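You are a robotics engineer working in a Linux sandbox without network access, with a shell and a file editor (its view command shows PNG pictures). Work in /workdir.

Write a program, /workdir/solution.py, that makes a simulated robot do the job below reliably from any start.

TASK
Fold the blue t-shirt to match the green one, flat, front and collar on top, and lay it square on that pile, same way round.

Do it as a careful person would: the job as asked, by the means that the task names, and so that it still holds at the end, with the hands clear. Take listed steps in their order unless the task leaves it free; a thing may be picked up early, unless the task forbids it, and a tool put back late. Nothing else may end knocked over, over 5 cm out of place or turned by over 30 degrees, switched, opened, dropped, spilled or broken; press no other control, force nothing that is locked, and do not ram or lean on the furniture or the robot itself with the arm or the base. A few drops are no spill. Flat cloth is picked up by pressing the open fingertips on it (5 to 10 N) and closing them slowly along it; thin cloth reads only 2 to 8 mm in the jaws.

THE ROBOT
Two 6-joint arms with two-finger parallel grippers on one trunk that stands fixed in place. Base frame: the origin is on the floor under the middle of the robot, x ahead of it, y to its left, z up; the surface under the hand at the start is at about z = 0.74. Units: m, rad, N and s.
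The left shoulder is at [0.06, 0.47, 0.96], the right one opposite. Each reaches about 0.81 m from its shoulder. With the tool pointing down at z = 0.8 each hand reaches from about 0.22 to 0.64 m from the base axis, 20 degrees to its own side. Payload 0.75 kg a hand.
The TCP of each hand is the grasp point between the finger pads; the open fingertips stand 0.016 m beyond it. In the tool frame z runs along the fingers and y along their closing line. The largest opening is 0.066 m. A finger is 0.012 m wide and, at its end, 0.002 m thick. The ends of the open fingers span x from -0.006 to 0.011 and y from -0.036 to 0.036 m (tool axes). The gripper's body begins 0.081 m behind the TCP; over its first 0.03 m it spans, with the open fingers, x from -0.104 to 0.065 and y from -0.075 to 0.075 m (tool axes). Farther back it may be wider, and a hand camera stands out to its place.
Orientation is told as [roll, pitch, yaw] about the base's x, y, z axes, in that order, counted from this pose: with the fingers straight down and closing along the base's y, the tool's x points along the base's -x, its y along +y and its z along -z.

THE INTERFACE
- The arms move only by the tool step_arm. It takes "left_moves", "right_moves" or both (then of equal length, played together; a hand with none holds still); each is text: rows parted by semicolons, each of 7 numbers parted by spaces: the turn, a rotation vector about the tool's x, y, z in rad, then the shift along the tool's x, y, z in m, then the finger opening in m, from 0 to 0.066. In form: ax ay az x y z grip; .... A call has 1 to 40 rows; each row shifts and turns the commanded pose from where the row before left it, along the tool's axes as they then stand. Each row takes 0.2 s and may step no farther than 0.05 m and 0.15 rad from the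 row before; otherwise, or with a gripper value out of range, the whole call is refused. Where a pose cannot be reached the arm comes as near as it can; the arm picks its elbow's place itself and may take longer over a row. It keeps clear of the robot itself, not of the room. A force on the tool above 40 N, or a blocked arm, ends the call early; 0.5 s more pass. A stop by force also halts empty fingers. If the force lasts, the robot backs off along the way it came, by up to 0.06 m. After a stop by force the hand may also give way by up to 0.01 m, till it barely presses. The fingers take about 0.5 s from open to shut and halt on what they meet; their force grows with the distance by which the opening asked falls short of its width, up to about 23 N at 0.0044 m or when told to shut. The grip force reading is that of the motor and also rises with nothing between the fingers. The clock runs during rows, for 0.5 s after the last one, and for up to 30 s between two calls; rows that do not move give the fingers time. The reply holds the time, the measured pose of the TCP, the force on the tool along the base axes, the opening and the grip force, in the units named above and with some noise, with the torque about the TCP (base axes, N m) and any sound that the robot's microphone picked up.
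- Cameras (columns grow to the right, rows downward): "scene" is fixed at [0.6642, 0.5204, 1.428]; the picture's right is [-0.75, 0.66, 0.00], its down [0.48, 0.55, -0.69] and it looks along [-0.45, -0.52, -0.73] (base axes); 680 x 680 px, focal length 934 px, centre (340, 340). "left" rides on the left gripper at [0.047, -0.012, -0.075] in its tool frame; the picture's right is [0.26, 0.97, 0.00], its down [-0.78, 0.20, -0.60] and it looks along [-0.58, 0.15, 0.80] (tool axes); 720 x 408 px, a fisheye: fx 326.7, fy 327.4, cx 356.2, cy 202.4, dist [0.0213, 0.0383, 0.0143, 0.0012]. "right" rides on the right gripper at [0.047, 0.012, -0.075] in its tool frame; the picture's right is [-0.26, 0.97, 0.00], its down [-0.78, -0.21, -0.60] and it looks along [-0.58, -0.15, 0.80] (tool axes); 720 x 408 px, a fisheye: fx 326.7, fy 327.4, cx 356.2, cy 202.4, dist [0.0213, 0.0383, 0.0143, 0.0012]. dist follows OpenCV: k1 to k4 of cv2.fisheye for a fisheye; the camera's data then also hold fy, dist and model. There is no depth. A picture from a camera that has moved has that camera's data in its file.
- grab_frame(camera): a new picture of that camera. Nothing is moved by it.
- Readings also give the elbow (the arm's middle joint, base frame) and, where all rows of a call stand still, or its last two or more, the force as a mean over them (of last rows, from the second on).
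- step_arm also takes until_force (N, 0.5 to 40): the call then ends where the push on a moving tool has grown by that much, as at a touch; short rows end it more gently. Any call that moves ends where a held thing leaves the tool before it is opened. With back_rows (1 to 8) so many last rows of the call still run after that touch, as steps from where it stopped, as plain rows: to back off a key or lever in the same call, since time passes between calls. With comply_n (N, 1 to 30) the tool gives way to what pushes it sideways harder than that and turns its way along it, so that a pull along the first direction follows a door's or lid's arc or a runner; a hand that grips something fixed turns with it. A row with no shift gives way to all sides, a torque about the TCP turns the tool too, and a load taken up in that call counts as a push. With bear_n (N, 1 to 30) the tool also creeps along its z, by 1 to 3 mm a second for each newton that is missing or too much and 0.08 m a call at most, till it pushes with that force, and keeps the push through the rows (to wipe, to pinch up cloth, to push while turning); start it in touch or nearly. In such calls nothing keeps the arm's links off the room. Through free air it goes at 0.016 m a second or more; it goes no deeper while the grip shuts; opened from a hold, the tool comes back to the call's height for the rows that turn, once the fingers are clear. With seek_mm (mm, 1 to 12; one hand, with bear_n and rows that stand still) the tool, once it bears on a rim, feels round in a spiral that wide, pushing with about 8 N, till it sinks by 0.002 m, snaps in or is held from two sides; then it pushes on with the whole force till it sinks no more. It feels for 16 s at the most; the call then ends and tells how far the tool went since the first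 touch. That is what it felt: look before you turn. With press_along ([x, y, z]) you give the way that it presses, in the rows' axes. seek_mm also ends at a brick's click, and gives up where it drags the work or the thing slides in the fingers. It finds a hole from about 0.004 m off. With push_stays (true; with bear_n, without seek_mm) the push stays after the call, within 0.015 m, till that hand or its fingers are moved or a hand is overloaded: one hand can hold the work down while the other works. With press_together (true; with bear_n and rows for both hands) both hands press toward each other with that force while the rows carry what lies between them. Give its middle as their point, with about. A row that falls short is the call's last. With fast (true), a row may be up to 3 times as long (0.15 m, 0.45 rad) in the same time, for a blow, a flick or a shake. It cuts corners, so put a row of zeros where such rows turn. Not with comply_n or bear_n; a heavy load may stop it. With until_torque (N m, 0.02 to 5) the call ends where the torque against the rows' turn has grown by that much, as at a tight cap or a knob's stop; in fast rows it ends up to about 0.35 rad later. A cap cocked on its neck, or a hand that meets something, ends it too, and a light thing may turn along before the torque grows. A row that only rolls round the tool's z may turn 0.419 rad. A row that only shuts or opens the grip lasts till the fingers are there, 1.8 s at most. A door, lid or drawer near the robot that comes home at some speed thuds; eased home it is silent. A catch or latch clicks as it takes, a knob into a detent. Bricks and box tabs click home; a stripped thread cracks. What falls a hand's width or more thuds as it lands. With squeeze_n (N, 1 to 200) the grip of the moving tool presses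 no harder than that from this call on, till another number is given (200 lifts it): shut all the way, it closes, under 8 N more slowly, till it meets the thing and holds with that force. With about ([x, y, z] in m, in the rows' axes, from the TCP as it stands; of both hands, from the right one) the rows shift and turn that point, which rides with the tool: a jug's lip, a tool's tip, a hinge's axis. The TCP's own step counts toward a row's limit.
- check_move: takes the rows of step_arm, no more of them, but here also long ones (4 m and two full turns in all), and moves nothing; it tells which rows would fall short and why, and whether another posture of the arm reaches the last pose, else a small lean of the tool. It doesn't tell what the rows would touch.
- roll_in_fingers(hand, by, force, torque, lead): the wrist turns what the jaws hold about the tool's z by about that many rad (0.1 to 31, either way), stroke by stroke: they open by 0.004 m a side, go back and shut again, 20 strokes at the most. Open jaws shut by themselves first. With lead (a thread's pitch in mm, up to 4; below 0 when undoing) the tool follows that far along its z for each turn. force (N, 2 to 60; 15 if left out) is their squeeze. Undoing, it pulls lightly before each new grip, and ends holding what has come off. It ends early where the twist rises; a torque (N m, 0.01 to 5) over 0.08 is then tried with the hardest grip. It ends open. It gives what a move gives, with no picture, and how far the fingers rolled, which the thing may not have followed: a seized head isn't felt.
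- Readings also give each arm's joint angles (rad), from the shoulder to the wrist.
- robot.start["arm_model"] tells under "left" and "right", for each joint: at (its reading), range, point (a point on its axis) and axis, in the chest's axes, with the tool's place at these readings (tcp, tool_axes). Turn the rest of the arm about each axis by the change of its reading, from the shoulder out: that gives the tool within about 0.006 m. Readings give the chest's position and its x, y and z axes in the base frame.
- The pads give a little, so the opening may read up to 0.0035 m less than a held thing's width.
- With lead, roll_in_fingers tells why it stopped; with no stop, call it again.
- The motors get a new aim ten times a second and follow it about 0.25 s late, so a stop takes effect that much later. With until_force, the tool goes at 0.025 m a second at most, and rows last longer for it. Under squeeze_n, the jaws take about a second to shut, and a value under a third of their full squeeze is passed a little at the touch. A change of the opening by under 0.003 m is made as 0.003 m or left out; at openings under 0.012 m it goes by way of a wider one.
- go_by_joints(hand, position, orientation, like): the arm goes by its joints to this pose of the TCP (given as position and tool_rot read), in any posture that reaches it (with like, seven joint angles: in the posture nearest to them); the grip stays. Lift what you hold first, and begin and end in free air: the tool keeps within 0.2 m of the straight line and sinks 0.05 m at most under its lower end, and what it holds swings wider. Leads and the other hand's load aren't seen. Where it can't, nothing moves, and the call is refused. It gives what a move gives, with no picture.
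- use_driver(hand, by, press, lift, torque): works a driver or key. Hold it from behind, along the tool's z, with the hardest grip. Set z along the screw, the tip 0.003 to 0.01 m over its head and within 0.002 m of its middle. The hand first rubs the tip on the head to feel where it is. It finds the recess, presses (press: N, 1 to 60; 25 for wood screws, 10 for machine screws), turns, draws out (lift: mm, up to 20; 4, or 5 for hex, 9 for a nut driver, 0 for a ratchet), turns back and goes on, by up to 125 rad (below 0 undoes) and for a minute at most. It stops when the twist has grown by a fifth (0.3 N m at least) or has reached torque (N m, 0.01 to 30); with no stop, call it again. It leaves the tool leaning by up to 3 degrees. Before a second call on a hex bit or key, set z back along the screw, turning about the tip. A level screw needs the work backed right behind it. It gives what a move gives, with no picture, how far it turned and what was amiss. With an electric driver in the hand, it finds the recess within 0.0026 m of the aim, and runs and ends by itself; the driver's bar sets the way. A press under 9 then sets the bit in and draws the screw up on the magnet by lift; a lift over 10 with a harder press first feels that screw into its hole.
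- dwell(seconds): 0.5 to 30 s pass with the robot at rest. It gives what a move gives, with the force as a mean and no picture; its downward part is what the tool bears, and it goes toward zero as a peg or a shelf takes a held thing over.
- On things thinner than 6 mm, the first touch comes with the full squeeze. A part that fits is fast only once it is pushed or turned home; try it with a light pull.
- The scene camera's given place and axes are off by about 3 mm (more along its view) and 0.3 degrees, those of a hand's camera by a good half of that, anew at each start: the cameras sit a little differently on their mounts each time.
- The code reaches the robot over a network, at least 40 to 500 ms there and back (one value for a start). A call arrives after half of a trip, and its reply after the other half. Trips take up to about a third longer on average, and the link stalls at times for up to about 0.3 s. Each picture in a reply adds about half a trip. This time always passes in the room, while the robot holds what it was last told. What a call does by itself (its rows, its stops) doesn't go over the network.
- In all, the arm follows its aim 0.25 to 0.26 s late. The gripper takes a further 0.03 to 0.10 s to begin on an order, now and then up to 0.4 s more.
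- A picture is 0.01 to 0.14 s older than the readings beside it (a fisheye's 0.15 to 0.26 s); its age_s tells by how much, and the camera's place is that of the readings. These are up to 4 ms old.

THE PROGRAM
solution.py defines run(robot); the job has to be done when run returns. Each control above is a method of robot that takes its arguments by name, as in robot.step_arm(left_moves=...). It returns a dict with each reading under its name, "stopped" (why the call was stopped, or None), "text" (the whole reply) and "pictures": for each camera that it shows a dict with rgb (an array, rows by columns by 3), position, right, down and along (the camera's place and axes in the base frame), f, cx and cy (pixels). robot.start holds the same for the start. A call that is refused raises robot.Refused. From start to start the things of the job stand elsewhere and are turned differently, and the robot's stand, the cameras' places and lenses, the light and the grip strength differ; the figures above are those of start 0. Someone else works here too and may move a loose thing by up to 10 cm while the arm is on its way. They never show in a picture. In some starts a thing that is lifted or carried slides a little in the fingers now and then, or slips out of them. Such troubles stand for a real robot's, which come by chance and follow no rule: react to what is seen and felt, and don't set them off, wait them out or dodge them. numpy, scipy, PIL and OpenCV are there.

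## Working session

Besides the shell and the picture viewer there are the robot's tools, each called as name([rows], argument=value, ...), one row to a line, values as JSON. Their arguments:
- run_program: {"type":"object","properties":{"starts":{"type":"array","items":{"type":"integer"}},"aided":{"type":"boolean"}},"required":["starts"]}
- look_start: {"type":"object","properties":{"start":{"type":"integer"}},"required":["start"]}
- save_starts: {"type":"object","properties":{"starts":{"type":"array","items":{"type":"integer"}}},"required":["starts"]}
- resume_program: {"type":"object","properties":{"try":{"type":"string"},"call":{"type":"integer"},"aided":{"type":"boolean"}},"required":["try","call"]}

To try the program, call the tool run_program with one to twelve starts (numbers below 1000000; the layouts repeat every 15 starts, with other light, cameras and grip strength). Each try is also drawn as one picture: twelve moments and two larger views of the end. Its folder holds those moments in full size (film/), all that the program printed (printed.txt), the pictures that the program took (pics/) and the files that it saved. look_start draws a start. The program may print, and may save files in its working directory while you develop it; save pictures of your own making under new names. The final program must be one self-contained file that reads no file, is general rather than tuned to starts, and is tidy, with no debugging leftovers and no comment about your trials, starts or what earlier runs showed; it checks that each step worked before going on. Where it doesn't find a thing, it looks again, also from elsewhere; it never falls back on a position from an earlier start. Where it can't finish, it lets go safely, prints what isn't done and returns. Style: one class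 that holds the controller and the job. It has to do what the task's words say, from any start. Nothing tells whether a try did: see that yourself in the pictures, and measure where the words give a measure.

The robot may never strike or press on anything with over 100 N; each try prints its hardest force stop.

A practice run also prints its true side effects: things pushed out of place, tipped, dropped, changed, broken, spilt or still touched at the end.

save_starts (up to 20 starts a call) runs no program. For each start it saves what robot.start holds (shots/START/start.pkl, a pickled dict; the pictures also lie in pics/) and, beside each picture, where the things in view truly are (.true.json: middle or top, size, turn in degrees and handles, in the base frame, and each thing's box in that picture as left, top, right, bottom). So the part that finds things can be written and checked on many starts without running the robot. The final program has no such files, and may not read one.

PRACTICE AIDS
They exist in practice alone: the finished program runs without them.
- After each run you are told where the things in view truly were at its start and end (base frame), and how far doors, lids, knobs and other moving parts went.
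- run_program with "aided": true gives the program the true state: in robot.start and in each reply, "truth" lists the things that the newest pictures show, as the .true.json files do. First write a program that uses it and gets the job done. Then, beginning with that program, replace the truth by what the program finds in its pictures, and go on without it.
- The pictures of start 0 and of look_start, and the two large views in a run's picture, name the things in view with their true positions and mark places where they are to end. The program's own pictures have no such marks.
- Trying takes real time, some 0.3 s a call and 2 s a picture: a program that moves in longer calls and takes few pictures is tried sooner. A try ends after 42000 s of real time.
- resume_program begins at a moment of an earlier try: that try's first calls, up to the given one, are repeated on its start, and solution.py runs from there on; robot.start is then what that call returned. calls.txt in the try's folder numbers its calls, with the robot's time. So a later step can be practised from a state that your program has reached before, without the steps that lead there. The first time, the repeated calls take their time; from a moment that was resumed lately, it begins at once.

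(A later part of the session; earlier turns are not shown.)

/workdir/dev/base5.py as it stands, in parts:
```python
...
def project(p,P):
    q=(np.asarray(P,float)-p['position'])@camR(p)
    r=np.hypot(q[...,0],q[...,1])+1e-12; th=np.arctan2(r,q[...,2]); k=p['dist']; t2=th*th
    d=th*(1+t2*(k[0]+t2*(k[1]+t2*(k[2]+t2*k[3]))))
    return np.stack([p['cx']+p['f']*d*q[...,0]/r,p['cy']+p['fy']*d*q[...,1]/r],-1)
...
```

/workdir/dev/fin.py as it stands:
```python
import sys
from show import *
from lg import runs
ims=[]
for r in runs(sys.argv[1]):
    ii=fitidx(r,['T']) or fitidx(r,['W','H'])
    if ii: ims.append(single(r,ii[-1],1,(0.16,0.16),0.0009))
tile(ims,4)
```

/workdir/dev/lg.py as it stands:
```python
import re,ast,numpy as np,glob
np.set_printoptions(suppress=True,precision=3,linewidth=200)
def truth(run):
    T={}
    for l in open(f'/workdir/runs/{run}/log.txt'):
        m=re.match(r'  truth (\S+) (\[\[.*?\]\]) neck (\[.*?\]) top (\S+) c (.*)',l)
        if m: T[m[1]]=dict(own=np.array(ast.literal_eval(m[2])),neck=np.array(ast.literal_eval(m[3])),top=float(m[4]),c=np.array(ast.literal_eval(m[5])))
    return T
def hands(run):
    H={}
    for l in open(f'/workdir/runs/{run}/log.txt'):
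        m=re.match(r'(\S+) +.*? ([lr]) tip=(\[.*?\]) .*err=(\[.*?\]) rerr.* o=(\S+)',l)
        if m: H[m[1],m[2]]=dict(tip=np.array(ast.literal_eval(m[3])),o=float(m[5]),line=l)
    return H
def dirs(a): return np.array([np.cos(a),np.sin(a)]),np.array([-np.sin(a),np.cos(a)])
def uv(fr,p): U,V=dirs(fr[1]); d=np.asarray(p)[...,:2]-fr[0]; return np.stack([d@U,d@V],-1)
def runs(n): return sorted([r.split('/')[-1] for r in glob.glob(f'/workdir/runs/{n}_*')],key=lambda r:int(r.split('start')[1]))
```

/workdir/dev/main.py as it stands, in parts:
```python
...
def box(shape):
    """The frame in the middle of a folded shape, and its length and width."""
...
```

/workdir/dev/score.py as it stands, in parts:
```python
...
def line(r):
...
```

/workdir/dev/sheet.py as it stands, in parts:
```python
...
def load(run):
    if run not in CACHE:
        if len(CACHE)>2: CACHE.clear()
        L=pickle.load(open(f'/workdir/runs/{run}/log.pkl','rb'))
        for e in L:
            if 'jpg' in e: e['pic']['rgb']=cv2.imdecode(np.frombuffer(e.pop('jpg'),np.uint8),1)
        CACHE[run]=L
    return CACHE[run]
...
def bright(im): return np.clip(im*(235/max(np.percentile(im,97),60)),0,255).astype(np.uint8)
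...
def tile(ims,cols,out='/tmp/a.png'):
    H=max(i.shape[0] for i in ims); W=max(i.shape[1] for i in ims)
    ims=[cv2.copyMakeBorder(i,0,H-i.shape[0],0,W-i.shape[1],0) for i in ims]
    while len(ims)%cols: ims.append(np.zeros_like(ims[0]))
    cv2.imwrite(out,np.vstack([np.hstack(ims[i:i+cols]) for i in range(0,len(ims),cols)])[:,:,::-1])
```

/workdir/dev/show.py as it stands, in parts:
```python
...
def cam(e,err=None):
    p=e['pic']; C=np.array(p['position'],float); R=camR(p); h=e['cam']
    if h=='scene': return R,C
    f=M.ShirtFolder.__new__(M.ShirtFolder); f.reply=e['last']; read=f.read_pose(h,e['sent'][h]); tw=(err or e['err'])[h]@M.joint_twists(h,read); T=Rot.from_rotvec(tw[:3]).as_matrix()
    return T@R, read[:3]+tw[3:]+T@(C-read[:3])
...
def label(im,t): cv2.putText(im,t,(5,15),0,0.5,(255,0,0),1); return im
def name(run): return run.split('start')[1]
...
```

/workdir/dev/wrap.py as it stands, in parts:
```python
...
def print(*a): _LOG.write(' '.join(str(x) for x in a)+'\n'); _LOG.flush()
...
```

run_program(starts=[15,16,17,18,19,20,21,22,23,26,27,29], aided=true)

```text
start 15: the program ran to its end; ended at 203 s after 170 calls; force stops 0; side effects: none; picture: runs/020_start15/film.png
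truly, at the start (base frame, m): blue t-shirt middle [0.522, 0.172, 0.742], its own corners (two of the hem, then the upper outer ends) [[0.268, 0.043, 0.742], [0.319, 0.372, 0.742], [0.675, 0.403, 0.743], [0.596, -0.095, 0.743]], the middle of its top edge [0.722, 0.141, 0.742], 100% lying open; folded green t-shirt middle [0.499, -0.256, 0.771], turned -83.0 degrees; folded red t-shirt middle [0.501, -0.26, 0.75], turned -85.0 degrees
truly, at the end (base frame, m): blue t-shirt middle [0.481, -0.255, 0.793], its own corners (two of the hem, then the upper outer ends) [[0.561, -0.164, 0.789], [0.591, -0.294, 0.788], [0.498, -0.207, 0.796], [0.521, -0.294, 0.794]], the middle of its top edge [0.597, -0.242, 0.783], 29% lying open; folded green t-shirt middle [0.489, -0.252, 0.771], turned -81.0 degrees; folded red t-shirt middle [0.492, -0.243, 0.75], turned -82.0 degrees

start 16: the program ran to its end; ended at 276 s after 192 calls; force stops 0; side effects: none; picture: runs/020_start16/film.png
truly, at the start (base frame, m): blue t-shirt middle [0.526, 0.11, 0.742], its own corners (two of the hem, then the upper outer ends) [[0.332, -0.099, 0.742], [0.266, 0.227, 0.742], [0.588, 0.38, 0.743], [0.689, -0.114, 0.743]], the middle of its top edge [0.725, 0.151, 0.742], 100% lying open
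truly, at the end (base frame, m): blue t-shirt middle [0.561, -0.361, 0.793], its own corners (two of the hem, then the upper outer ends) [[0.674, -0.346, 0.792], [0.635, -0.435, 0.792], [0.609, -0.337, 0.791], [0.577, -0.427, 0.798]], the middle of its top edge [0.669, -0.404, 0.783], 28% lying open; folded green t-shirt middle [0.575, -0.369, 0.771], turned -108.0 degrees; folded red t-shirt middle [0.571, -0.369, 0.75], turned -108.0 degrees

start 17: the program ran to its end; ended at 222 s after 170 calls; force stops 0; side effects: none; picture: runs/020_start17/film.png
truly, at the start (base frame, m): blue t-shirt middle [0.522, 0.084, 0.742], its own corners (two of the hem, then the upper outer ends) [[0.25, -0.001, 0.742], [0.354, 0.315, 0.742], [0.71, 0.288, 0.743], [0.552, -0.192, 0.743]], the middle of its top edge [0.714, 0.02, 0.742], 100% lying open; folded green t-shirt middle [0.411, -0.404, 0.771], turned -82.0 degrees; folded red t-shirt middle [0.413, -0.408, 0.75], turned -85.0 degrees
truly, at the end (base frame, m): blue t-shirt middle [0.394, -0.398, 0.792], its own corners (two of the hem, then the upper outer ends) [[0.448, -0.304, 0.77], [0.502, -0.468, 0.788], [0.415, -0.352, 0.787], [0.452, -0.433, 0.792]], the middle of its top edge [0.514, -0.378, 0.783], 30% lying open; folded green t-shirt middle [0.412, -0.409, 0.771], turned -83.0 degrees; folded red t-shirt middle [0.412, -0.398, 0.75], turned -86.0 degrees

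start 18: the program ran to its end; ended at 220 s after 177 calls; force stops 0; side effects: none; picture: runs/020_start18/film.png
truly, at the start (base frame, m): blue t-shirt middle [0.435, 0.184, 0.742], its own corners (two of the hem, then the upper outer ends) [[0.193, 0.033, 0.742], [0.215, 0.365, 0.742], [0.566, 0.428, 0.743], [0.533, -0.076, 0.743]], the middle of its top edge [0.637, 0.17, 0.742], 100% lying open; folded green t-shirt middle [0.457, -0.265, 0.771], turned -112.0 degrees; folded red t-shirt middle [0.451, -0.268, 0.75], turned -115.0 degrees
truly, at the end (base frame, m): blue t-shirt middle [0.442, -0.259, 0.796], its own corners (two of the hem, then the upper outer ends) [[0.552, -0.251, 0.787], [0.503, -0.347, 0.792], [0.483, -0.228, 0.79], [0.454, -0.312, 0.808]], the middle of its top edge [0.539, -0.318, 0.783], 28% lying open; folded green t-shirt middle [0.466, -0.266, 0.771], turned -113.0 degrees; folded red t-shirt middle [0.464, -0.26, 0.75], turned -111.0 degrees

start 19: the program ran to its end; ended at 232 s after 189 calls; force stops 0; side effects: none; picture: runs/020_start19/film.png
truly, at the start (base frame, m): blue t-shirt middle [0.481, 0.144, 0.742], its own corners (two of the hem, then the upper outer ends) [[0.291, -0.069, 0.742], [0.219, 0.256, 0.742], [0.538, 0.416, 0.743], [0.648, -0.077, 0.743]], the middle of its top edge [0.679, 0.188, 0.742], 100% lying open; folded green t-shirt middle [0.378, -0.325, 0.771], turned -99.0 degrees; folded red t-shirt middle [0.375, -0.339, 0.75], turned -101.0 degrees
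truly, at the end (base frame, m): blue t-shirt middle [0.376, -0.306, 0.795], its own corners (two of the hem, then the upper outer ends) [[0.477, -0.261, 0.789], [0.448, -0.396, 0.788], [0.414, -0.263, 0.794], [0.416, -0.36, 0.802]], the middle of its top edge [0.491, -0.33, 0.783], 28% lying open; folded green t-shirt middle [0.386, -0.31, 0.771], turned -101.0 degrees; folded red t-shirt middle [0.387, -0.315, 0.75], turned -101.0 degrees

start 20: the program ran to its end; ended at 307 s after 192 calls; force stops 0; side effects: none; picture: runs/020_start20/film.png
truly, at the start (base frame, m): blue t-shirt middle [0.427, -0.062, 0.742], its own corners (two of the hem, then the upper outer ends) [[0.185, -0.212, 0.742], [0.207, 0.12, 0.742], [0.559, 0.182, 0.743], [0.524, -0.321, 0.743]], the middle of its top edge [0.629, -0.075, 0.742], 100% lying open; folded green t-shirt middle [0.44, -0.46, 0.771], turned -59.0 degrees; folded red t-shirt middle [0.442, -0.471, 0.75], turned -62.0 degrees
truly, at the end (base frame, m): blue t-shirt middle [0.408, -0.455, 0.794], its own corners (two of the hem, then the upper outer ends) [[0.468, -0.381, 0.795], [0.521, -0.464, 0.796], [0.411, -0.382, 0.807], [0.47, -0.487, 0.792]], the middle of its top edge [0.505, -0.391, 0.784], 27% lying open; folded green t-shirt middle [0.442, -0.449, 0.771], turned -62.0 degrees; folded red t-shirt middle [0.442, -0.452, 0.75], turned -64.0 degrees

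start 21: the program ran to its end; ended at 211 s after 176 calls; force stops 0; side effects: none; picture: runs/020_start21/film.png
truly, at the start (base frame, m): blue t-shirt middle [0.441, 0.127, 0.742], its own corners (two of the hem, then the upper outer ends) [[0.216, -0.048, 0.742], [0.203, 0.284, 0.742], [0.546, 0.384, 0.743], [0.566, -0.12, 0.743]], the middle of its top edge [0.644, 0.135, 0.742], 100% lying open; folded green t-shirt middle [0.468, -0.355, 0.771], turned -76.0 degrees; folded red t-shirt middle [0.47, -0.357, 0.75], turned -79.0 degrees
truly, at the end (base frame, m): blue t-shirt middle [0.451, -0.348, 0.794], its own corners (two of the hem, then the upper outer ends) [[0.519, -0.274, 0.785], [0.549, -0.372, 0.789], [0.479, -0.295, 0.793], [0.491, -0.379, 0.803]], the middle of its top edge [0.572, -0.336, 0.783], 30% lying open; folded green t-shirt middle [0.467, -0.353, 0.771], turned -79.0 degrees; folded red t-shirt middle [0.465, -0.342, 0.75], turned -79.0 degrees

start 22: the program ran to its end; ended at 308 s after 176 calls; force stops 0; side effects: none; picture: runs/020_start22/film.png
truly, at the start (base frame, m): blue t-shirt middle [0.43, 0.061, 0.742], its own corners (two of the hem, then the upper outer ends) [[0.186, -0.086, 0.742], [0.213, 0.246, 0.742], [0.565, 0.303, 0.743], [0.524, -0.2, 0.743]], the middle of its top edge [0.632, 0.045, 0.742], 100% lying open
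truly, at the end (base frame, m): blue t-shirt middle [0.444, -0.398, 0.794], its own corners (two of the hem, then the upper outer ends) [[0.54, -0.357, 0.789], [0.51, -0.471, 0.79], [0.487, -0.341, 0.791], [0.49, -0.456, 0.801]], the middle of its top edge [0.562, -0.438, 0.783], 29% lying open; folded green t-shirt middle [0.466, -0.413, 0.771], turned -104.0 degrees; folded red t-shirt middle [0.467, -0.416, 0.75], turned -103.0 degrees

start 23: the program ran to its end; ended at 221 s after 177 calls; force stops 0; side effects: none; picture: runs/020_start23/film.png
truly, at the start (base frame, m): blue t-shirt middle [0.516, 0.193, 0.742], its own corners (two of the hem, then the upper outer ends) [[0.298, 0.01, 0.742], [0.273, 0.342, 0.742], [0.611, 0.454, 0.743], [0.65, -0.05, 0.743]], the middle of its top edge [0.718, 0.209, 0.742], 100% lying open; folded green t-shirt middle [0.4, -0.335, 0.771], turned -88.0 degrees; folded red t-shirt middle [0.4, -0.342, 0.75], turned -90.0 degrees
truly, at the end (base frame, m): blue t-shirt middle [0.378, -0.326, 0.794], its own corners (two of the hem, then the upper outer ends) [[0.447, -0.268, 0.792], [0.453, -0.376, 0.796], [0.407, -0.284, 0.79], [0.43, -0.367, 0.801]], the middle of its top edge [0.502, -0.325, 0.783], 30% lying open; folded green t-shirt middle [0.401, -0.335, 0.771], turned -85.0 degrees; folded red t-shirt middle [0.403, -0.326, 0.75], turned -89.0 degrees

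start 26: the program ran to its end; ended at 228 s after 176 calls; force stops 0; side effects: none; picture: runs/020_start26/film.png
truly, at the start (base frame, m): blue t-shirt middle [0.481, 0.118, 0.742], its own corners (two of the hem, then the upper outer ends) [[0.224, -0.006, 0.742], [0.282, 0.322, 0.742], [0.638, 0.347, 0.743], [0.551, -0.15, 0.743]], the middle of its top edge [0.681, 0.083, 0.742], 100% lying open; folded green t-shirt middle [0.454, -0.301, 0.771], turned -109.0 degrees; folded red t-shirt middle [0.449, -0.306, 0.75], turned -112.0 degrees
truly, at the end (base frame, m): blue t-shirt middle [0.448, -0.268, 0.793], its own corners (two of the hem, then the upper outer ends) [[0.546, -0.234, 0.788], [0.511, -0.372, 0.789], [0.502, -0.238, 0.79], [0.458, -0.325, 0.797]], the middle of its top edge [0.566, -0.289, 0.783], 30% lying open; folded green t-shirt middle [0.456, -0.283, 0.771], turned -106.0 degrees; folded red t-shirt middle [0.455, -0.284, 0.75], turned -103.0 degrees

start 27: the program ran to its end; ended at 260 s after 186 calls; force stops 0; side effects: none; picture: runs/020_start27/film.png
truly, at the start (base frame, m): blue t-shirt middle [0.502, 0.113, 0.742], its own corners (two of the hem, then the upper outer ends) [[0.288, -0.075, 0.742], [0.256, 0.256, 0.742], [0.591, 0.374, 0.742], [0.641, -0.128, 0.743]], the middle of its top edge [0.704, 0.132, 0.742], 100% lying open; folded green t-shirt middle [0.514, -0.313, 0.771], turned -92.0 degrees; folded red t-shirt middle [0.513, -0.324, 0.75], turned -95.0 degrees
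truly, at the end (base frame, m): blue t-shirt middle [0.498, -0.294, 0.794], its own corners (two of the hem, then the upper outer ends) [[0.595, -0.231, 0.79], [0.574, -0.359, 0.791], [0.547, -0.25, 0.792], [0.527, -0.329, 0.802]], the middle of its top edge [0.616, -0.29, 0.783], 28% lying open; folded green t-shirt middle [0.512, -0.308, 0.771], turned -90.0 degrees; folded red t-shirt middle [0.511, -0.309, 0.75], turned -89.0 degrees

start 29: the program ran to its end; ended at 263 s after 176 calls; force stops 0; side effects: none; picture: runs/020_start29/film.png
truly, at the start (base frame, m): blue t-shirt middle [0.435, 0.058, 0.742], its own corners (two of the hem, then the upper outer ends) [[0.206, -0.112, 0.742], [0.201, 0.221, 0.742], [0.545, 0.312, 0.743], [0.554, -0.192, 0.743]], the middle of its top edge [0.638, 0.061, 0.742], 100% lying open
truly, at the end (base frame, m): blue t-shirt middle [0.442, -0.41, 0.795], its own corners (two of the hem, then the upper outer ends) [[0.555, -0.382, 0.79], [0.496, -0.483, 0.794], [0.504, -0.385, 0.789], [0.459, -0.454, 0.806]], the middle of its top edge [0.551, -0.445, 0.784], 29% lying open; folded green t-shirt middle [0.459, -0.415, 0.771], turned -107.0 degrees; folded red t-shirt middle [0.457, -0.415, 0.75], turned -107.0 degrees
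```

```bash
cd /workdir/dev; export PYTHONPATH=.:$PYTHONPATH; python3 score.py 020; python3 fin.py 020
```

```text
 15 len  231 wid sh  180 fold  174 | edges far   +8 near   -6 L   -3 R   -4 | neck v  -7 ang +1.4 skew  -4 hem u  -23  -14 v  +76  -57 top  32 open 0.29 | pile  11  +2 t=203.1 
 16 len  228 wid sh  180 fold  171 | edges far   -0 near   -1 L   +2 R   -1 | neck v  -6 ang -4.1 skew  +6 hem u  -13  -23 v  +52  -44 top  36 open 0.28 | pile  10  +4 t=275.6 
 17 len  238 wid sh  187 fold  174 | edges far   +5 near   +5 L  +19 R  -10 | neck v  +4 ang +5.1 skew -15 hem u  -56  -23 v +100  -70 top  33 open 0.3 | pile   5  -1 t=221.8 
 18 len  228 wid sh  167 fold  176 | edges far  -13 near  +12 L   -7 R   -6 | neck v -19 ang -0.7 skew +13 hem u  -14  -22 v  +47  -60 top  36 open 0.28 | pile   9  -1 t=219.6 
 19 len  228 wid sh  179 fold  164 | edges far   +6 near   -7 L   +4 R  -13 | neck v  -8 ang +2.5 skew  +1 hem u  -27  -30 v  +65  -73 top  34 open 0.28 | pile  17  -2 t=231.6 
 20 len  230 wid sh  146 fold  164 | edges far  -18 near  +18 L   -6 R  -19 | neck v +15 ang -0.4 skew -12 hem u  -28  -20 v  +48  -50 top  40 open 0.27 | pile  11  -3 t=306.8 
 21 len  228 wid sh  183 fold  180 | edges far   +6 near   -7 L   +4 R  -10 | neck v -10 ang +0.2 skew  +5 hem u  -40  -29 v  +68  -34 top  38 open 0.3 | pile   2  -3 t=210.7 
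 22 len  241 wid sh  172 fold  160 | edges far   -1 near  +14 L   +5 R  -15 | neck v -11 ang +3.5 skew  -7 hem u  -41  -42 v  +72  -46 top  34 open 0.29 | pile   7  -2 t=307.3 
 23 len  232 wid sh  190 fold  177 | edges far   +1 near   +2 L   +8 R   -6 | neck v  -6 ang -0.5 skew  +3 hem u  -50  -53 v  +63  -45 top  36 open 0.3 | pile   1  +3 t=220.5 
 26 len  229 wid sh  180 fold  182 | edges far   +7 near   -7 L   +9 R  -15 | neck v +13 ang +0.7 skew  -3 hem u  -34  -30 v  +72  -70 top  33 open 0.3 | pile  18  +3 t=227.5 
 27 len  226 wid sh  182 fold  170 | edges far   +3 near   -7 L  +14 R  -21 | neck v  +0 ang +1.7 skew  +0 hem u  -21  -42 v  +77  -51 top  33 open 0.28 | pile   5  +2 t=259.3 
 29 len  225 wid sh  190 fold  173 | edges far   -4 near   -0 L   +3 R   -2 | neck v  -4 ang +0.1 skew  +5 hem u  -15  -41 v  +60  -54 top  36 open 0.29 | pile   9  -2 t=262.0 
```

View /tmp/a.png

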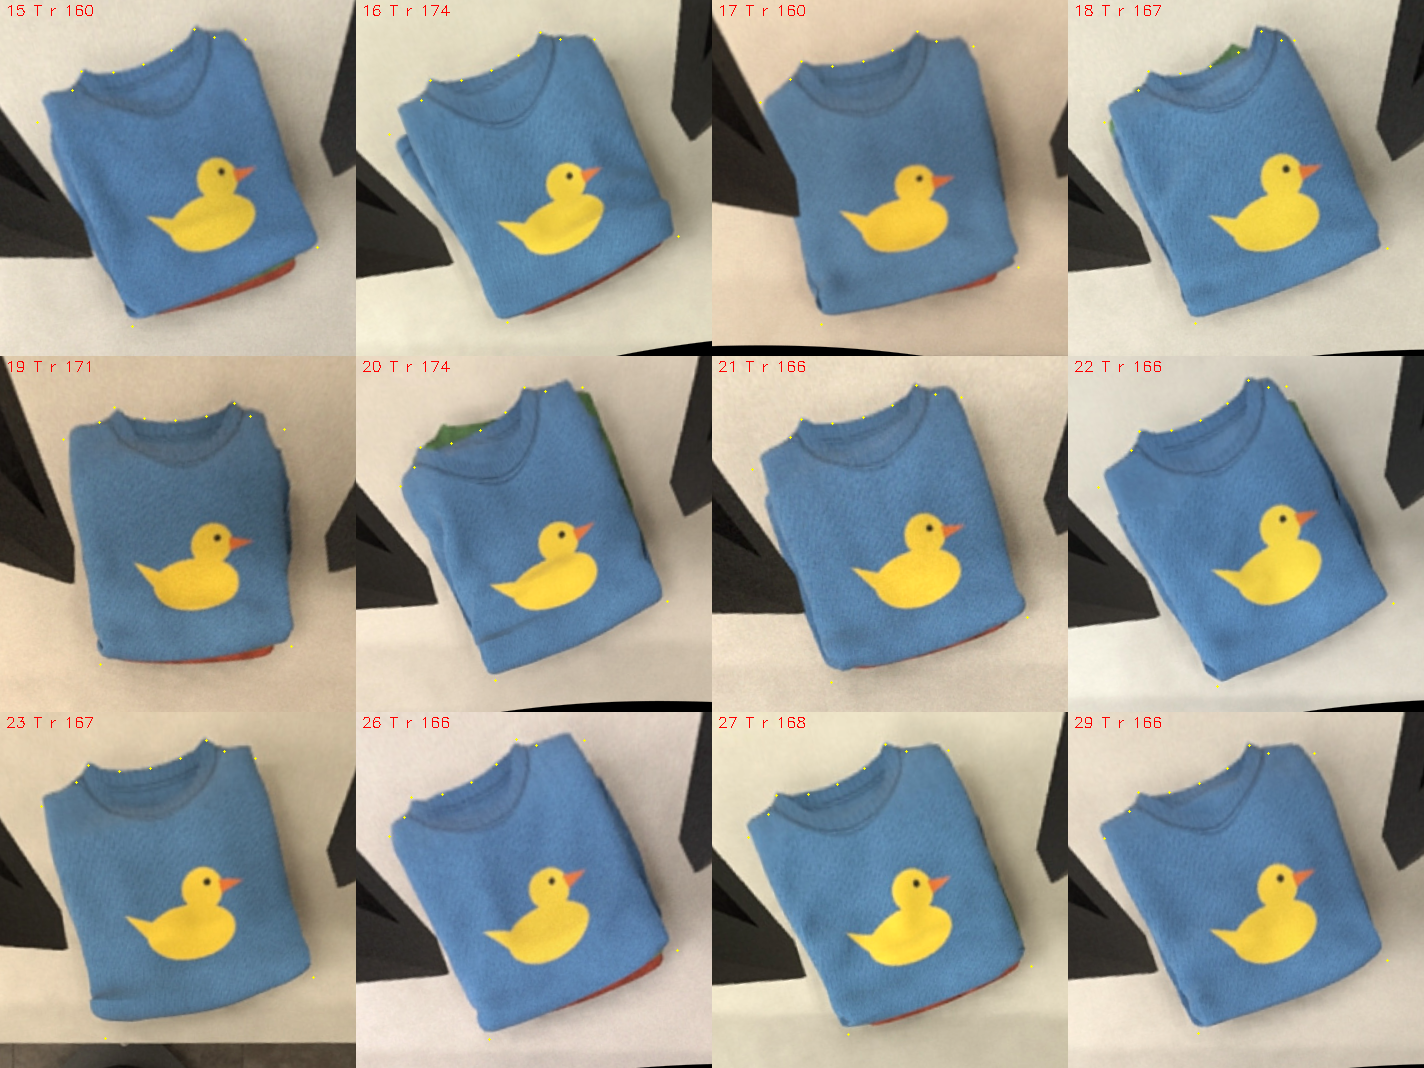

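View /workdir/runs/020_start20/film.png

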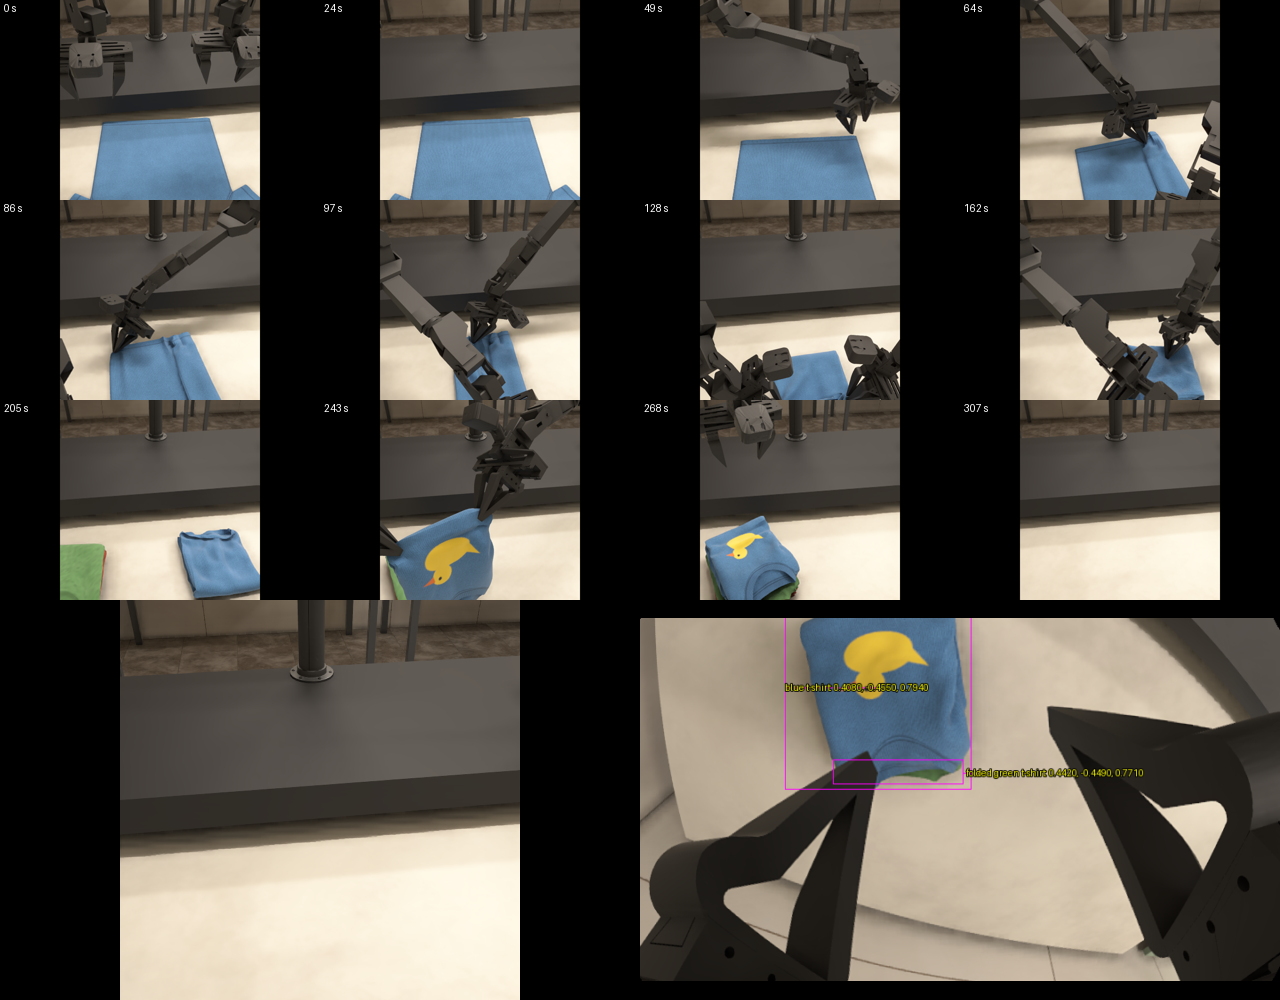

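```bash
cd /workdir/dev; ls ../runs/020_start20/film; for k in 20; do grep -v "truth\|^{" ../runs/020_start$k/log.txt | cut -c1-210; done
```

```text
00_0s.png
01_24s.png
02_49s.png
03_64s.png
04_86s.png
05_97s.png
06_128s.png
07_162s.png
08_205s.png
09_243s.png
10_268s.png
11_307s.png
CAL {'left': [1.7, 0.5, -1.4, -3.3, 1.7, 1.9], 'right': [1.3, -0.6, -0.1, -3.6, -0.2, -1.6]} fr=[0.198, -0.048] -3.6 cuts=[nan, nan, nan, nan, nan, nan] t 16.0
FIT cal green 2 1.0 fr=[0.151, -0.638] 31.5 cuts=[226.0, 79.0, 89.0, 227.0, 92.0, 96.0] box=[0.442, -0.466] 32.2 [0.223, 0.178] t=26.3 w=72 c=18
  pile {'green': ([0.44, -0.46], 31.0), 'red': ([0.442, -0.471], 28.0)}
FIT cal blue 2 1.0 fr=[0.195, -0.045] -3.4 cuts=[nan, nan, nan, nan, nan, nan] t=30.8 w=89 c=21
BRING [0.08 0.  ]
FIT pre blue 2 0.93 fr=[0.272, -0.051] -3.8 cuts=[nan, nan, nan, nan, nan, nan] t=42.7 w=239 c=27
  shift L left [3. 8.]
  shift L right [4. 3.]
  Lpress     c=32 t=52.2 w=289 l tip=[0.636, 0.176, 0.745] rot=[-19, 17, -8] err=[2, -5, 16] F=[-5.1, 2.3, 7.5] o=0.0385
  Lpress     c=32 t=52.2 w=289 r tip=[0.309, 0.118, 0.751] rot=[41, 13, 10] err=[8, 6, 22] F=[-4.4, -8.9, 13.8] o=0.0406
  Lshut      c=35 t=54.5 w=388 l tip=[0.637, 0.174, 0.745] rot=[-19, 18, -9] err=[3, -7, 16] F=[-6.0, 2.4, 8.9] o=0.0023
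  Lshut      c=35 t=54.5 w=388 r tip=[0.314, 0.118, 0.751] rot=[41, 13, 10] err=[13, 6, 22] F=[-1.7, -7.8, 12.8] o=0.0026
CREASE 1 [0.078 0.1  ]
GRASP {'left': ([0.634, 0.171], [-19.5, 17.0, -6.0], [0.331, 0.228]), 'right': ([0.298, 0.113], [41.2, 10.5, 9.2], [0.023, 0.143])} goal [0.283 0.005 0.105]
  Lheld      c=38 t=58.1 w=500 l tip=[0.586, 0.255, 0.796] rot=[-10, 0, -1] err=[-3, -5, 3] F=[-8.6, 2.7, 0.7] o=0.0023
  Lheld      c=38 t=58.1 w=500 r tip=[0.295, 0.138, 0.753] rot=[51, 7, 16] err=[3, -6, -15] F=[-0.8, -1.7, 0.6] o=0.0023
  Lheld      c=42 t=63.5 w=626 l tip=[0.631, 0.01, 0.772] rot=[6, 34, -28] err=[2, 3, 4] F=[-6.9, 7.3, 0.9] o=0.0023
  Lheld      c=42 t=63.5 w=626 r tip=[0.311, 0.022, 0.755] rot=[-28, 14, 24] err=[0, -4, -13] F=[3.1, 5.5, -2.8] o=0.0023
  Ldown      c=45 t=63.5 w=661 l tip=[0.631, 0.01, 0.772] rot=[6, 34, -28] err=[2, 3, 4] F=[-6.9, 7.3, 0.9] o=0.0023
  Ldown      c=45 t=63.5 w=661 r tip=[0.311, 0.022, 0.755] rot=[-28, 14, 24] err=[0, -4, -13] F=[3.1, 5.5, -2.8] o=0.0023
FIT L blue 2 0.95 fr=[0.271, -0.025] 10.5 cuts=[7.0, 82.0, 89.0, nan, nan, nan] t=74.6 w=800 c=53
  other 0.63
  shift R left [ 7. 11.]
  shift R right [ 2. -4.]
  Rpress     c=58 t=84.1 w=848 l tip=[0.323, -0.175, 0.745] rot=[-55, 24, -31] err=[4, -3, 16] F=[-2.0, 8.0, 8.1] o=0.0406
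  Rpress     c=58 t=84.1 w=848 r tip=[0.664, -0.202, 0.751] rot=[26, 19, 11] err=[7, 6, 22] F=[-8.5, -3.3, 12.6] o=0.039
  Rshut      c=61 t=86.5 w=1025 l tip=[0.325, -0.176, 0.746] rot=[-55, 24, -31] err=[6, -4, 17] F=[-1.7, 8.9, 7.1] o=0.0023
  Rshut      c=61 t=86.5 w=1025 r tip=[0.664, -0.197, 0.752] rot=[26, 19, 12] err=[8, 10, 23] F=[4.7, 2.7, 13.5] o=0.0023
CREASE -1 [0.084 0.092]
GRASP {'left': ([0.314, -0.186], [-54.5, 22.1, -30.9], [0.027, 0.148]), 'right': ([0.658, -0.202], [26.2, 17.9, 8.8], [0.331, 0.228])} goal [ 0.283 -0.047 -0.   ]
  Rheld      c=64 t=89.8 w=1298 l tip=[0.311, -0.189, 0.785] rot=[-65, 13, -31] err=[1, -1, 5] F=[-4.1, 10.8, 0.3] o=0.0021
  Rheld      c=64 t=89.8 w=1298 r tip=[0.613, -0.25, 0.832] rot=[16, 4, 2] err=[-1, 5, 4] F=[-9.7, -3.4, -0.9] o=0.0021
  Rheld      c=68 t=95.4 w=1742 l tip=[0.311, -0.068, 0.753] rot=[33, 19, -26] err=[-2, 3, -15] F=[2.2, -5.6, -4.0] o=0.0021
  Rheld      c=68 t=95.4 w=1742 r tip=[0.622, -0.005, 0.773] rot=[0, 32, 26] err=[3, -1, 5] F=[-5.0, -5.2, 2.6] o=0.0021
  Rdown      c=71 t=95.4 w=1860 l tip=[0.311, -0.068, 0.753] rot=[33, 19, -26] err=[-2, 3, -15] F=[2.2, -5.6, -4.0] o=0.0021
  Rdown      c=71 t=95.4 w=1860 r tip=[0.622, -0.005, 0.773] rot=[0, 32, 26] err=[3, -1, 5] F=[-5.0, -5.2, 2.6] o=0.0021
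FIT R blue 2 1.0 fr=[0.256, -0.039] 0.7 cuts=[7.0, 82.0, 82.0, 10.0, 88.0, 94.0] box=[0.485, -0.041] 0.3 [0.441, 0.173] t=106.5 w=2274 c=79
  other 0.8
  shift H left [ 7. -1.]
  shift H right [3. 1.]
  Hpress     c=84 t=115.7 w=2365 l tip=[0.283, 0.02, 0.748] rot=[-105, -8, -37] err=[2, -2, 11] F=[-2.4, 3.1, 6.1] o=0.0541
  Hpress     c=84 t=115.7 w=2365 r tip=[0.287, -0.1, 0.753] rot=[106, -8, 38] err=[5, 7, 16] F=[-3.8, -3.9, 14.9] o=0.0541
  Hshut      c=87 t=118.6 w=2567 l tip=[0.285, 0.018, 0.749] rot=[-105, -7, -37] err=[4, -4, 12] F=[-2.5, 2.9, 5.9] o=0.0036
  Hshut      c=87 t=118.6 w=2567 r tip=[0.291, -0.098, 0.754] rot=[106, -7, 38] err=[9, 9, 17] F=[-1.2, 0.3, 16.5] o=0.0052
  Hheld      c=90 t=122.6 w=2732 l tip=[0.238, 0.027, 0.907] rot=[-104, -10, -35] err=[2, 2, -8] F=[0.9, -3.1, -2.4] o=0.0034
  Hheld      c=90 t=122.6 w=2732 r tip=[0.236, -0.11, 0.909] rot=[105, -10, 35] err=[0, 1, -6] F=[2.5, 3.0, -2.7] o=0.0052
  Hheld      c=94 t=127.7 w=3016 l tip=[0.514, 0.026, 0.787] rot=[-90, 0, -37] err=[-2, 0, 7] F=[-6.3, 4.8, 0.8] o=0.0034
  Hheld      c=94 t=127.7 w=3016 r tip=[0.516, -0.107, 0.785] rot=[91, 0, 37] err=[0, 2, 5] F=[-6.3, -1.9, 0.8] o=0.0049
  Hdown      c=97 t=127.7 w=3134 l tip=[0.514, 0.026, 0.787] rot=[-90, 0, -37] err=[-2, 0, 7] F=[-6.3, 4.8, 0.8] o=0.0034
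  Hdown      c=97 t=127.7 w=3134 r tip=[0.516, -0.107, 0.785] rot=[91, 0, 37] err=[0, 2, 5] F=[-6.3, -1.9, 0.8] o=0.0049
FIT H blue 2 0.99 fr=[0.12, -0.044] 0.4 cuts=[227.0, 98.0, 97.0, 235.0, 96.0, 90.0] box=[0.461, -0.039] 1.1 [0.219, 0.191] t=136.9 w=3437 c=105
  other 0.94
TURN goal [0.375 0.09  3.142]
FIT W blue 2 0.88 fr=[0.465, 0.357] -98.5 cuts=[227.0, 98.0, 97.0, 235.0, 96.0, 90.0] box=[0.417, 0.02] -97.8 [0.219, 0.191] t=154.9 w=3929 c=111
  other 0.61
FIT W blue 2 0.98 fr=[0.711, 0.09] -179.7 cuts=[227.0, 98.0, 97.0, 235.0, 96.0, 90.0] box=[0.37, 0.086] -179.0 [0.219, 0.191] t=171.9 w=4390 c=117
  other 0.62
FIT W green 2 1.0 fr=[0.149, -0.635] 31.2 cuts=[228.0, 82.0, 92.0, 228.0, 90.0, 94.0] box=[0.44, -0.461] 32.2 [0.222, 0.179] t=181.1 w=4414 c=122
  pile {'green': ([0.44, -0.46], 31.0), 'red': ([0.442, -0.471], 28.0)}
PUSH [ 0.44  -0.461] 32.2 goal [ 0.412 -0.292] -6.5 expect [ 0.412 -0.292] -6.5
  push 90.0 0.175 [-38.7  -3.7]
FIT P green 2 1.0 fr=[0.068, -0.262] -4.5 cuts=[227.0, 82.0, 91.0, 227.0, 90.0, 95.0] box=[0.405, -0.291] -3.7 [0.223, 0.179] t=199.1 w=4483 c=130
  pile {'green': ([0.405, -0.288], -5.0), 'red': ([0.404, -0.297], -7.0)}
PUSH [ 0.405 -0.291] -3.7 goal [ 0.399 -0.187] 17.8 expect [ 0.399 -0.187] 17.8
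  push 90.0 0.105 [21.5 -4. ]
FIT P green 2 1.0 fr=[0.08, -0.303] 20.8 cuts=[226.0, 82.0, 92.0, 227.0, 91.0, 95.0] box=[0.397, -0.185] 21.8 [0.224, 0.18] t=218.6 w=4551 c=138
  pile {'green': ([0.396, -0.182], 20.0), 'red': ([0.397, -0.184], 18.0)}
  shift T left [ 1. -6.]
  shift T right [-5. 14.]
  Tpress     c=143 t=229.8 w=4682 l tip=[0.468, 0.147, 0.753] rot=[-89, 0, -34] err=[3, -5, 16] F=[-2.0, 2.9, 10.5] o=0.0463
  Tpress     c=143 t=229.8 w=4682 r tip=[0.471, 0.039, 0.758] rot=[91, -2, 34] err=[4, 8, 21] F=[-6.7, -5.5, 11.8] o=0.0463
  Tshut      c=146 t=233.1 w=4963 l tip=[0.468, 0.146, 0.753] rot=[-89, 0, -34] err=[3, -6, 16] F=[-4.5, 2.7, 10.2] o=0.0088
  Tshut      c=146 t=233.1 w=4963 r tip=[0.473, 0.041, 0.759] rot=[91, -1, 34] err=[6, 9, 22] F=[-1.8, 0.3, 12.2] o=0.007
  Theld      c=149 t=237.2 w=5197 l tip=[0.427, 0.152, 1.014] rot=[-91, 30, -52] err=[0, -1, -6] F=[4.7, -5.0, -2.3] o=0.0078
  Theld      c=149 t=237.2 w=5197 r tip=[0.425, 0.033, 1.003] rot=[93, 26, 49] err=[0, 5, -16] F=[4.0, 6.6, -0.7] o=0.0065
  Theld      c=153 t=242.3 w=5404 l tip=[0.508, -0.077, 1.022] rot=[-72, 46, -39] err=[-4, 1, 3] F=[-1.6, 3.7, -1.3] o=0.0078
  Theld      c=153 t=242.3 w=5404 r tip=[0.544, -0.193, 1.021] rot=[111, 11, 60] err=[-5, 6, 2] F=[-7.4, 3.0, -0.5] o=0.0065
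  Theld      c=157 t=246.4 w=5496 l tip=[0.423, -0.111, 0.939] rot=[-71, 41, -39] err=[0, -2, 4] F=[2.7, -4.3, -0.1] o=0.0078
  Theld      c=157 t=246.4 w=5496 r tip=[0.459, -0.223, 0.929] rot=[109, 7, 56] err=[-1, 7, -6] F=[3.6, 4.0, -1.3] o=0.0065
  Theld      c=161 t=251.1 w=5704 l tip=[0.293, -0.155, 0.812] rot=[-75, 24, -28] err=[5, 2, 8] F=[0.0, 3.5, 0.9] o=0.0078
  Theld      c=161 t=251.1 w=5704 r tip=[0.329, -0.272, 0.812] rot=[115, 2, 37] err=[4, 5, 8] F=[-0.1, 4.0, 2.1] o=0.0065
  Tdown      c=164 t=251.1 w=5765 l tip=[0.293, -0.155, 0.812] rot=[-75, 24, -28] err=[5, 2, 8] F=[0.0, 3.5, 0.9] o=0.0078
  Tdown      c=164 t=251.1 w=5765 r tip=[0.329, -0.272, 0.812] rot=[115, 2, 37] err=[4, 5, 8] F=[-0.1, 4.0, 2.1] o=0.0065
FIT T blue 2 1.0 fr=[0.084, -0.356] 30.1 cuts=[235.0, 101.0, 87.0, 219.0, 68.0, 99.0] box=[0.374, -0.183] 23.7 [0.223, 0.178] t=267.5 w=5948 c=174
  pile {'green': ([0.396, -0.182], 20.0), 'red': ([0.397, -0.184], 18.0)}
PUSH [ 0.397 -0.185] 21.8 goal [ 0.42  -0.374] 1.2 expect [ 0.42  -0.374] 1.2
  push -90.0 0.191 [-20.6  -4.7]
FIT P blue 2 1.0 fr=[0.066, -0.415] 9.4 cuts=[235.0, 101.0, 87.0, 219.0, 68.0, 99.0] box=[0.399, -0.356] 3.0 [0.223, 0.178] t=285.9 w=6161 c=182
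  pile {'green': ([0.421, -0.364], 0.0), 'red': ([0.422, -0.364], -2.0)}
PUSH [ 0.42  -0.366] 1.1 goal [ 0.438 -0.461] 29.0 expect [ 0.438 -0.461] 29.0
  push -90.0 0.097 [27.9 -4. ]
FIT P blue 2 1.0 fr=[0.15, -0.66] 37.1 cuts=[235.0, 101.0, 87.0, 219.0, 68.0, 99.0] box=[0.418, -0.453] 30.7 [0.223, 0.178] t=304.6 w=6353 c=190
  pile {'green': ([0.442, -0.449], 28.0), 'red': ([0.442, -0.452], 26.0)}
END 306.8 {'blue': {'name': 'blue t-shirt', 'centre': [0.408, -0.455, 0.794], 'corners': [[0.55, -0.468, 0.798], [0.482, -0.339, 0.784], [0.283, -0.433, 0.797], [0.371, -0.572, 0.797]], 'top_z': 0.822, 'own_cor
```

```bash
cd /workdir/dev; export PYTHONPATH=.:$PYTHONPATH; cat > side.py <<'EOF'
import sys,glob,re,cv2,numpy as np
from show import *
from lg import runs
ims=[]
for r in runs(sys.argv[1]):
    L=load(r); i=[k for k,e in enumerate(L) if 'fit' in e and e['tag']=='T']
    if not i: continue
    e=L[i[-1]-1]; im=bright(e['pic']['rgb']); c=M.box(L[i[-1]]['fit']['shape'])[0]; R,C=cam(e); u,v=project(e['pic'],np.array([c[0],c[1],0.8]),R,C)
    im=cv2.copyMakeBorder(im,200,200,200,200,0); u=int(u)+200; v=int(v)+200
    g=im[v-120:v+130,u-125:u+125].astype(float); g=np.clip((g-40)*1.5,0,255).astype(np.uint8)
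    ims.append(label(cv2.resize(g,None,fx=1.6,fy=1.6,interpolation=cv2.INTER_CUBIC),name(r)))
tile(ims,4)
EOF
python3 side.py 020
cat > tab.py <<'EOF'
import re,sys,ast,numpy as np
from lg import runs
import score
for n in sys.argv[1:]:
  for r in runs(n):
    t=open(f'/workdir/runs/{r}/log.txt').read()
    o=re.findall(r'Tshut .* o=(\S+)',t); oh=re.findall(r'Hshut .* o=(\S+)',t); fit=re.findall(r'FIT ([RLH]) blue .*cuts=(\[.*?\]) box=.* (\[\S+ \S+\]) t',t); T=re.findall(r'FIT T blue \d (\S+) .*box=.* (\[\S+ \S+\]) t',t)
    s=score.line(r)
    print(s[:s.index('| neck')+32],'o',o,'oh',oh,[f[2] for f in fit],fit[0][1].replace('.0',''),T)
EOF
python3 tab.py 020
```

```text
 15 len  231 wid sh  180 fold  174 | edges far   +8 near   -6 L   -3 R   -4 | neck v  -7 ang +1.4 skew  -4 h o ['0.005', '0.0058'] oh ['0.0048', '0.0046'] ['[0.442, 0.181]', '[0.218, 0.203]'] [4, 83, 86, 13, 96, 96] [('1.0', '[0.227, 0.191]')]
 16 len  228 wid sh  180 fold  171 | edges far   -0 near   -1 L   +2 R   -1 | neck v  -6 ang -4.1 skew  +6 h o ['0.0044', '0.0067'] oh ['0.0044', '0.0048'] ['[0.441, 0.178]', '[0.219, 0.194]'] [5, 82, 100, 12, 88, 86] [('1.0', '[0.223, 0.188]')]
 17 len  238 wid sh  187 fold  174 | edges far   +5 near   +5 L  +19 R  -10 | neck v  +4 ang +5.1 skew -15 h o ['0.0072', '0.0053'] oh ['0.0037', '0.0077'] ['[0.439, 0.176]', '[0.221, 0.199]'] [4, 77, 90, 18, 88, 96] [('1.0', '[0.231, 0.191]')]
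 18 len  228 wid sh  167 fold  176 | edges far  -13 near  +12 L   -7 R   -6 | neck v -19 ang -0.7 skew +13 h o ['0.0055', '0.0066'] oh ['0.0043', '0.0062'] ['[0.443, 0.178]', '[0.221, 0.195]'] [6, 76, 87, 7, 92, 100] [('1.0', '[0.224, 0.186]')]
 19 len  228 wid sh  179 fold  164 | edges far   +6 near   -7 L   +4 R  -13 | neck v  -8 ang +2.5 skew  +1 h o ['0.0041', '0.0061', '0.0067'] oh ['0.0063', '0.0052'] ['[0.439, 0.176]', '[0.215, 0.192]'] [7, 72, 92, 15, 92, 96] [('1.0', '[0.226, 0.185]')]
 20 len  230 wid sh  146 fold  164 | edges far  -18 near  +18 L   -6 R  -19 | neck v +15 ang -0.4 skew -12 h o ['0.0088', '0.007'] oh ['0.0036', '0.0052'] ['[0.441, 0.173]', '[0.219, 0.191]'] [7, 82, 82, 10, 88, 94] [('1.0', '[0.223, 0.178]')]
 21 len  228 wid sh  183 fold  180 | edges far   +6 near   -7 L   +4 R  -10 | neck v -10 ang +0.2 skew  +5 h o ['0.0065', '0.0057'] oh ['0.0034', '0.0049'] ['[0.441, 0.176]', '[0.221, 0.197]'] [7, 76, 94, 12, 81, 101] [('1.0', '[0.231, 0.192]')]
 22 len  241 wid sh  172 fold  160 | edges far   -1 near  +14 L   +5 R  -15 | neck v -11 ang +3.5 skew  -7 h o ['0.0082', '0.0061'] oh ['0.0034', '0.0048'] ['[0.442, 0.17]', '[0.223, 0.197]'] [8, 81, 77, 9, 86, 96] [('1.0', '[0.237, 0.183]')]
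 23 len  232 wid sh  190 fold  177 | edges far   +1 near   +2 L   +8 R   -6 | neck v  -6 ang -0.5 skew  +3 h o ['0.0064', '0.0067'] oh ['0.0048', '0.0055'] ['[0.444, 0.181]', '[0.222, 0.198]'] [7, 83, 99, 5, 78, 101] [('1.0', '[0.236, 0.196]')]
 26 len  229 wid sh  180 fold  182 | edges far   +7 near   -7 L   +9 R  -15 | neck v +13 ang +0.7 skew  -3 h o ['0.006', '0.0048'] oh ['0.0048', '0.005'] ['[0.445, 0.178]', '[0.221, 0.191]'] [4, 80, 94, 7, 97, 87] [('1.0', '[0.23, 0.191]')]
 27 len  226 wid sh  182 fold  170 | edges far   +3 near   -7 L  +14 R  -21 | neck v  +0 ang +1.7 skew  +0 h o ['0.006', '0.005'] oh ['0.0037', '0.004'] ['[0.443, 0.18]', '[0.219, 0.197]'] [5, 81, 101, 9, 94, 84] [('1.0', '[0.229, 0.186]')]
 29 len  225 wid sh  190 fold  173 | edges far   -4 near   -0 L   +3 R   -2 | neck v  -4 ang +0.1 skew  +5 h o ['0.0056', '0.0053'] oh ['0.0077', '0.0056'] ['[0.441, 0.178]', '[0.22, 0.193]'] [6, 61, 97, 14, 102, 95] [('1.0', '[0.224, 0.193]')]
```

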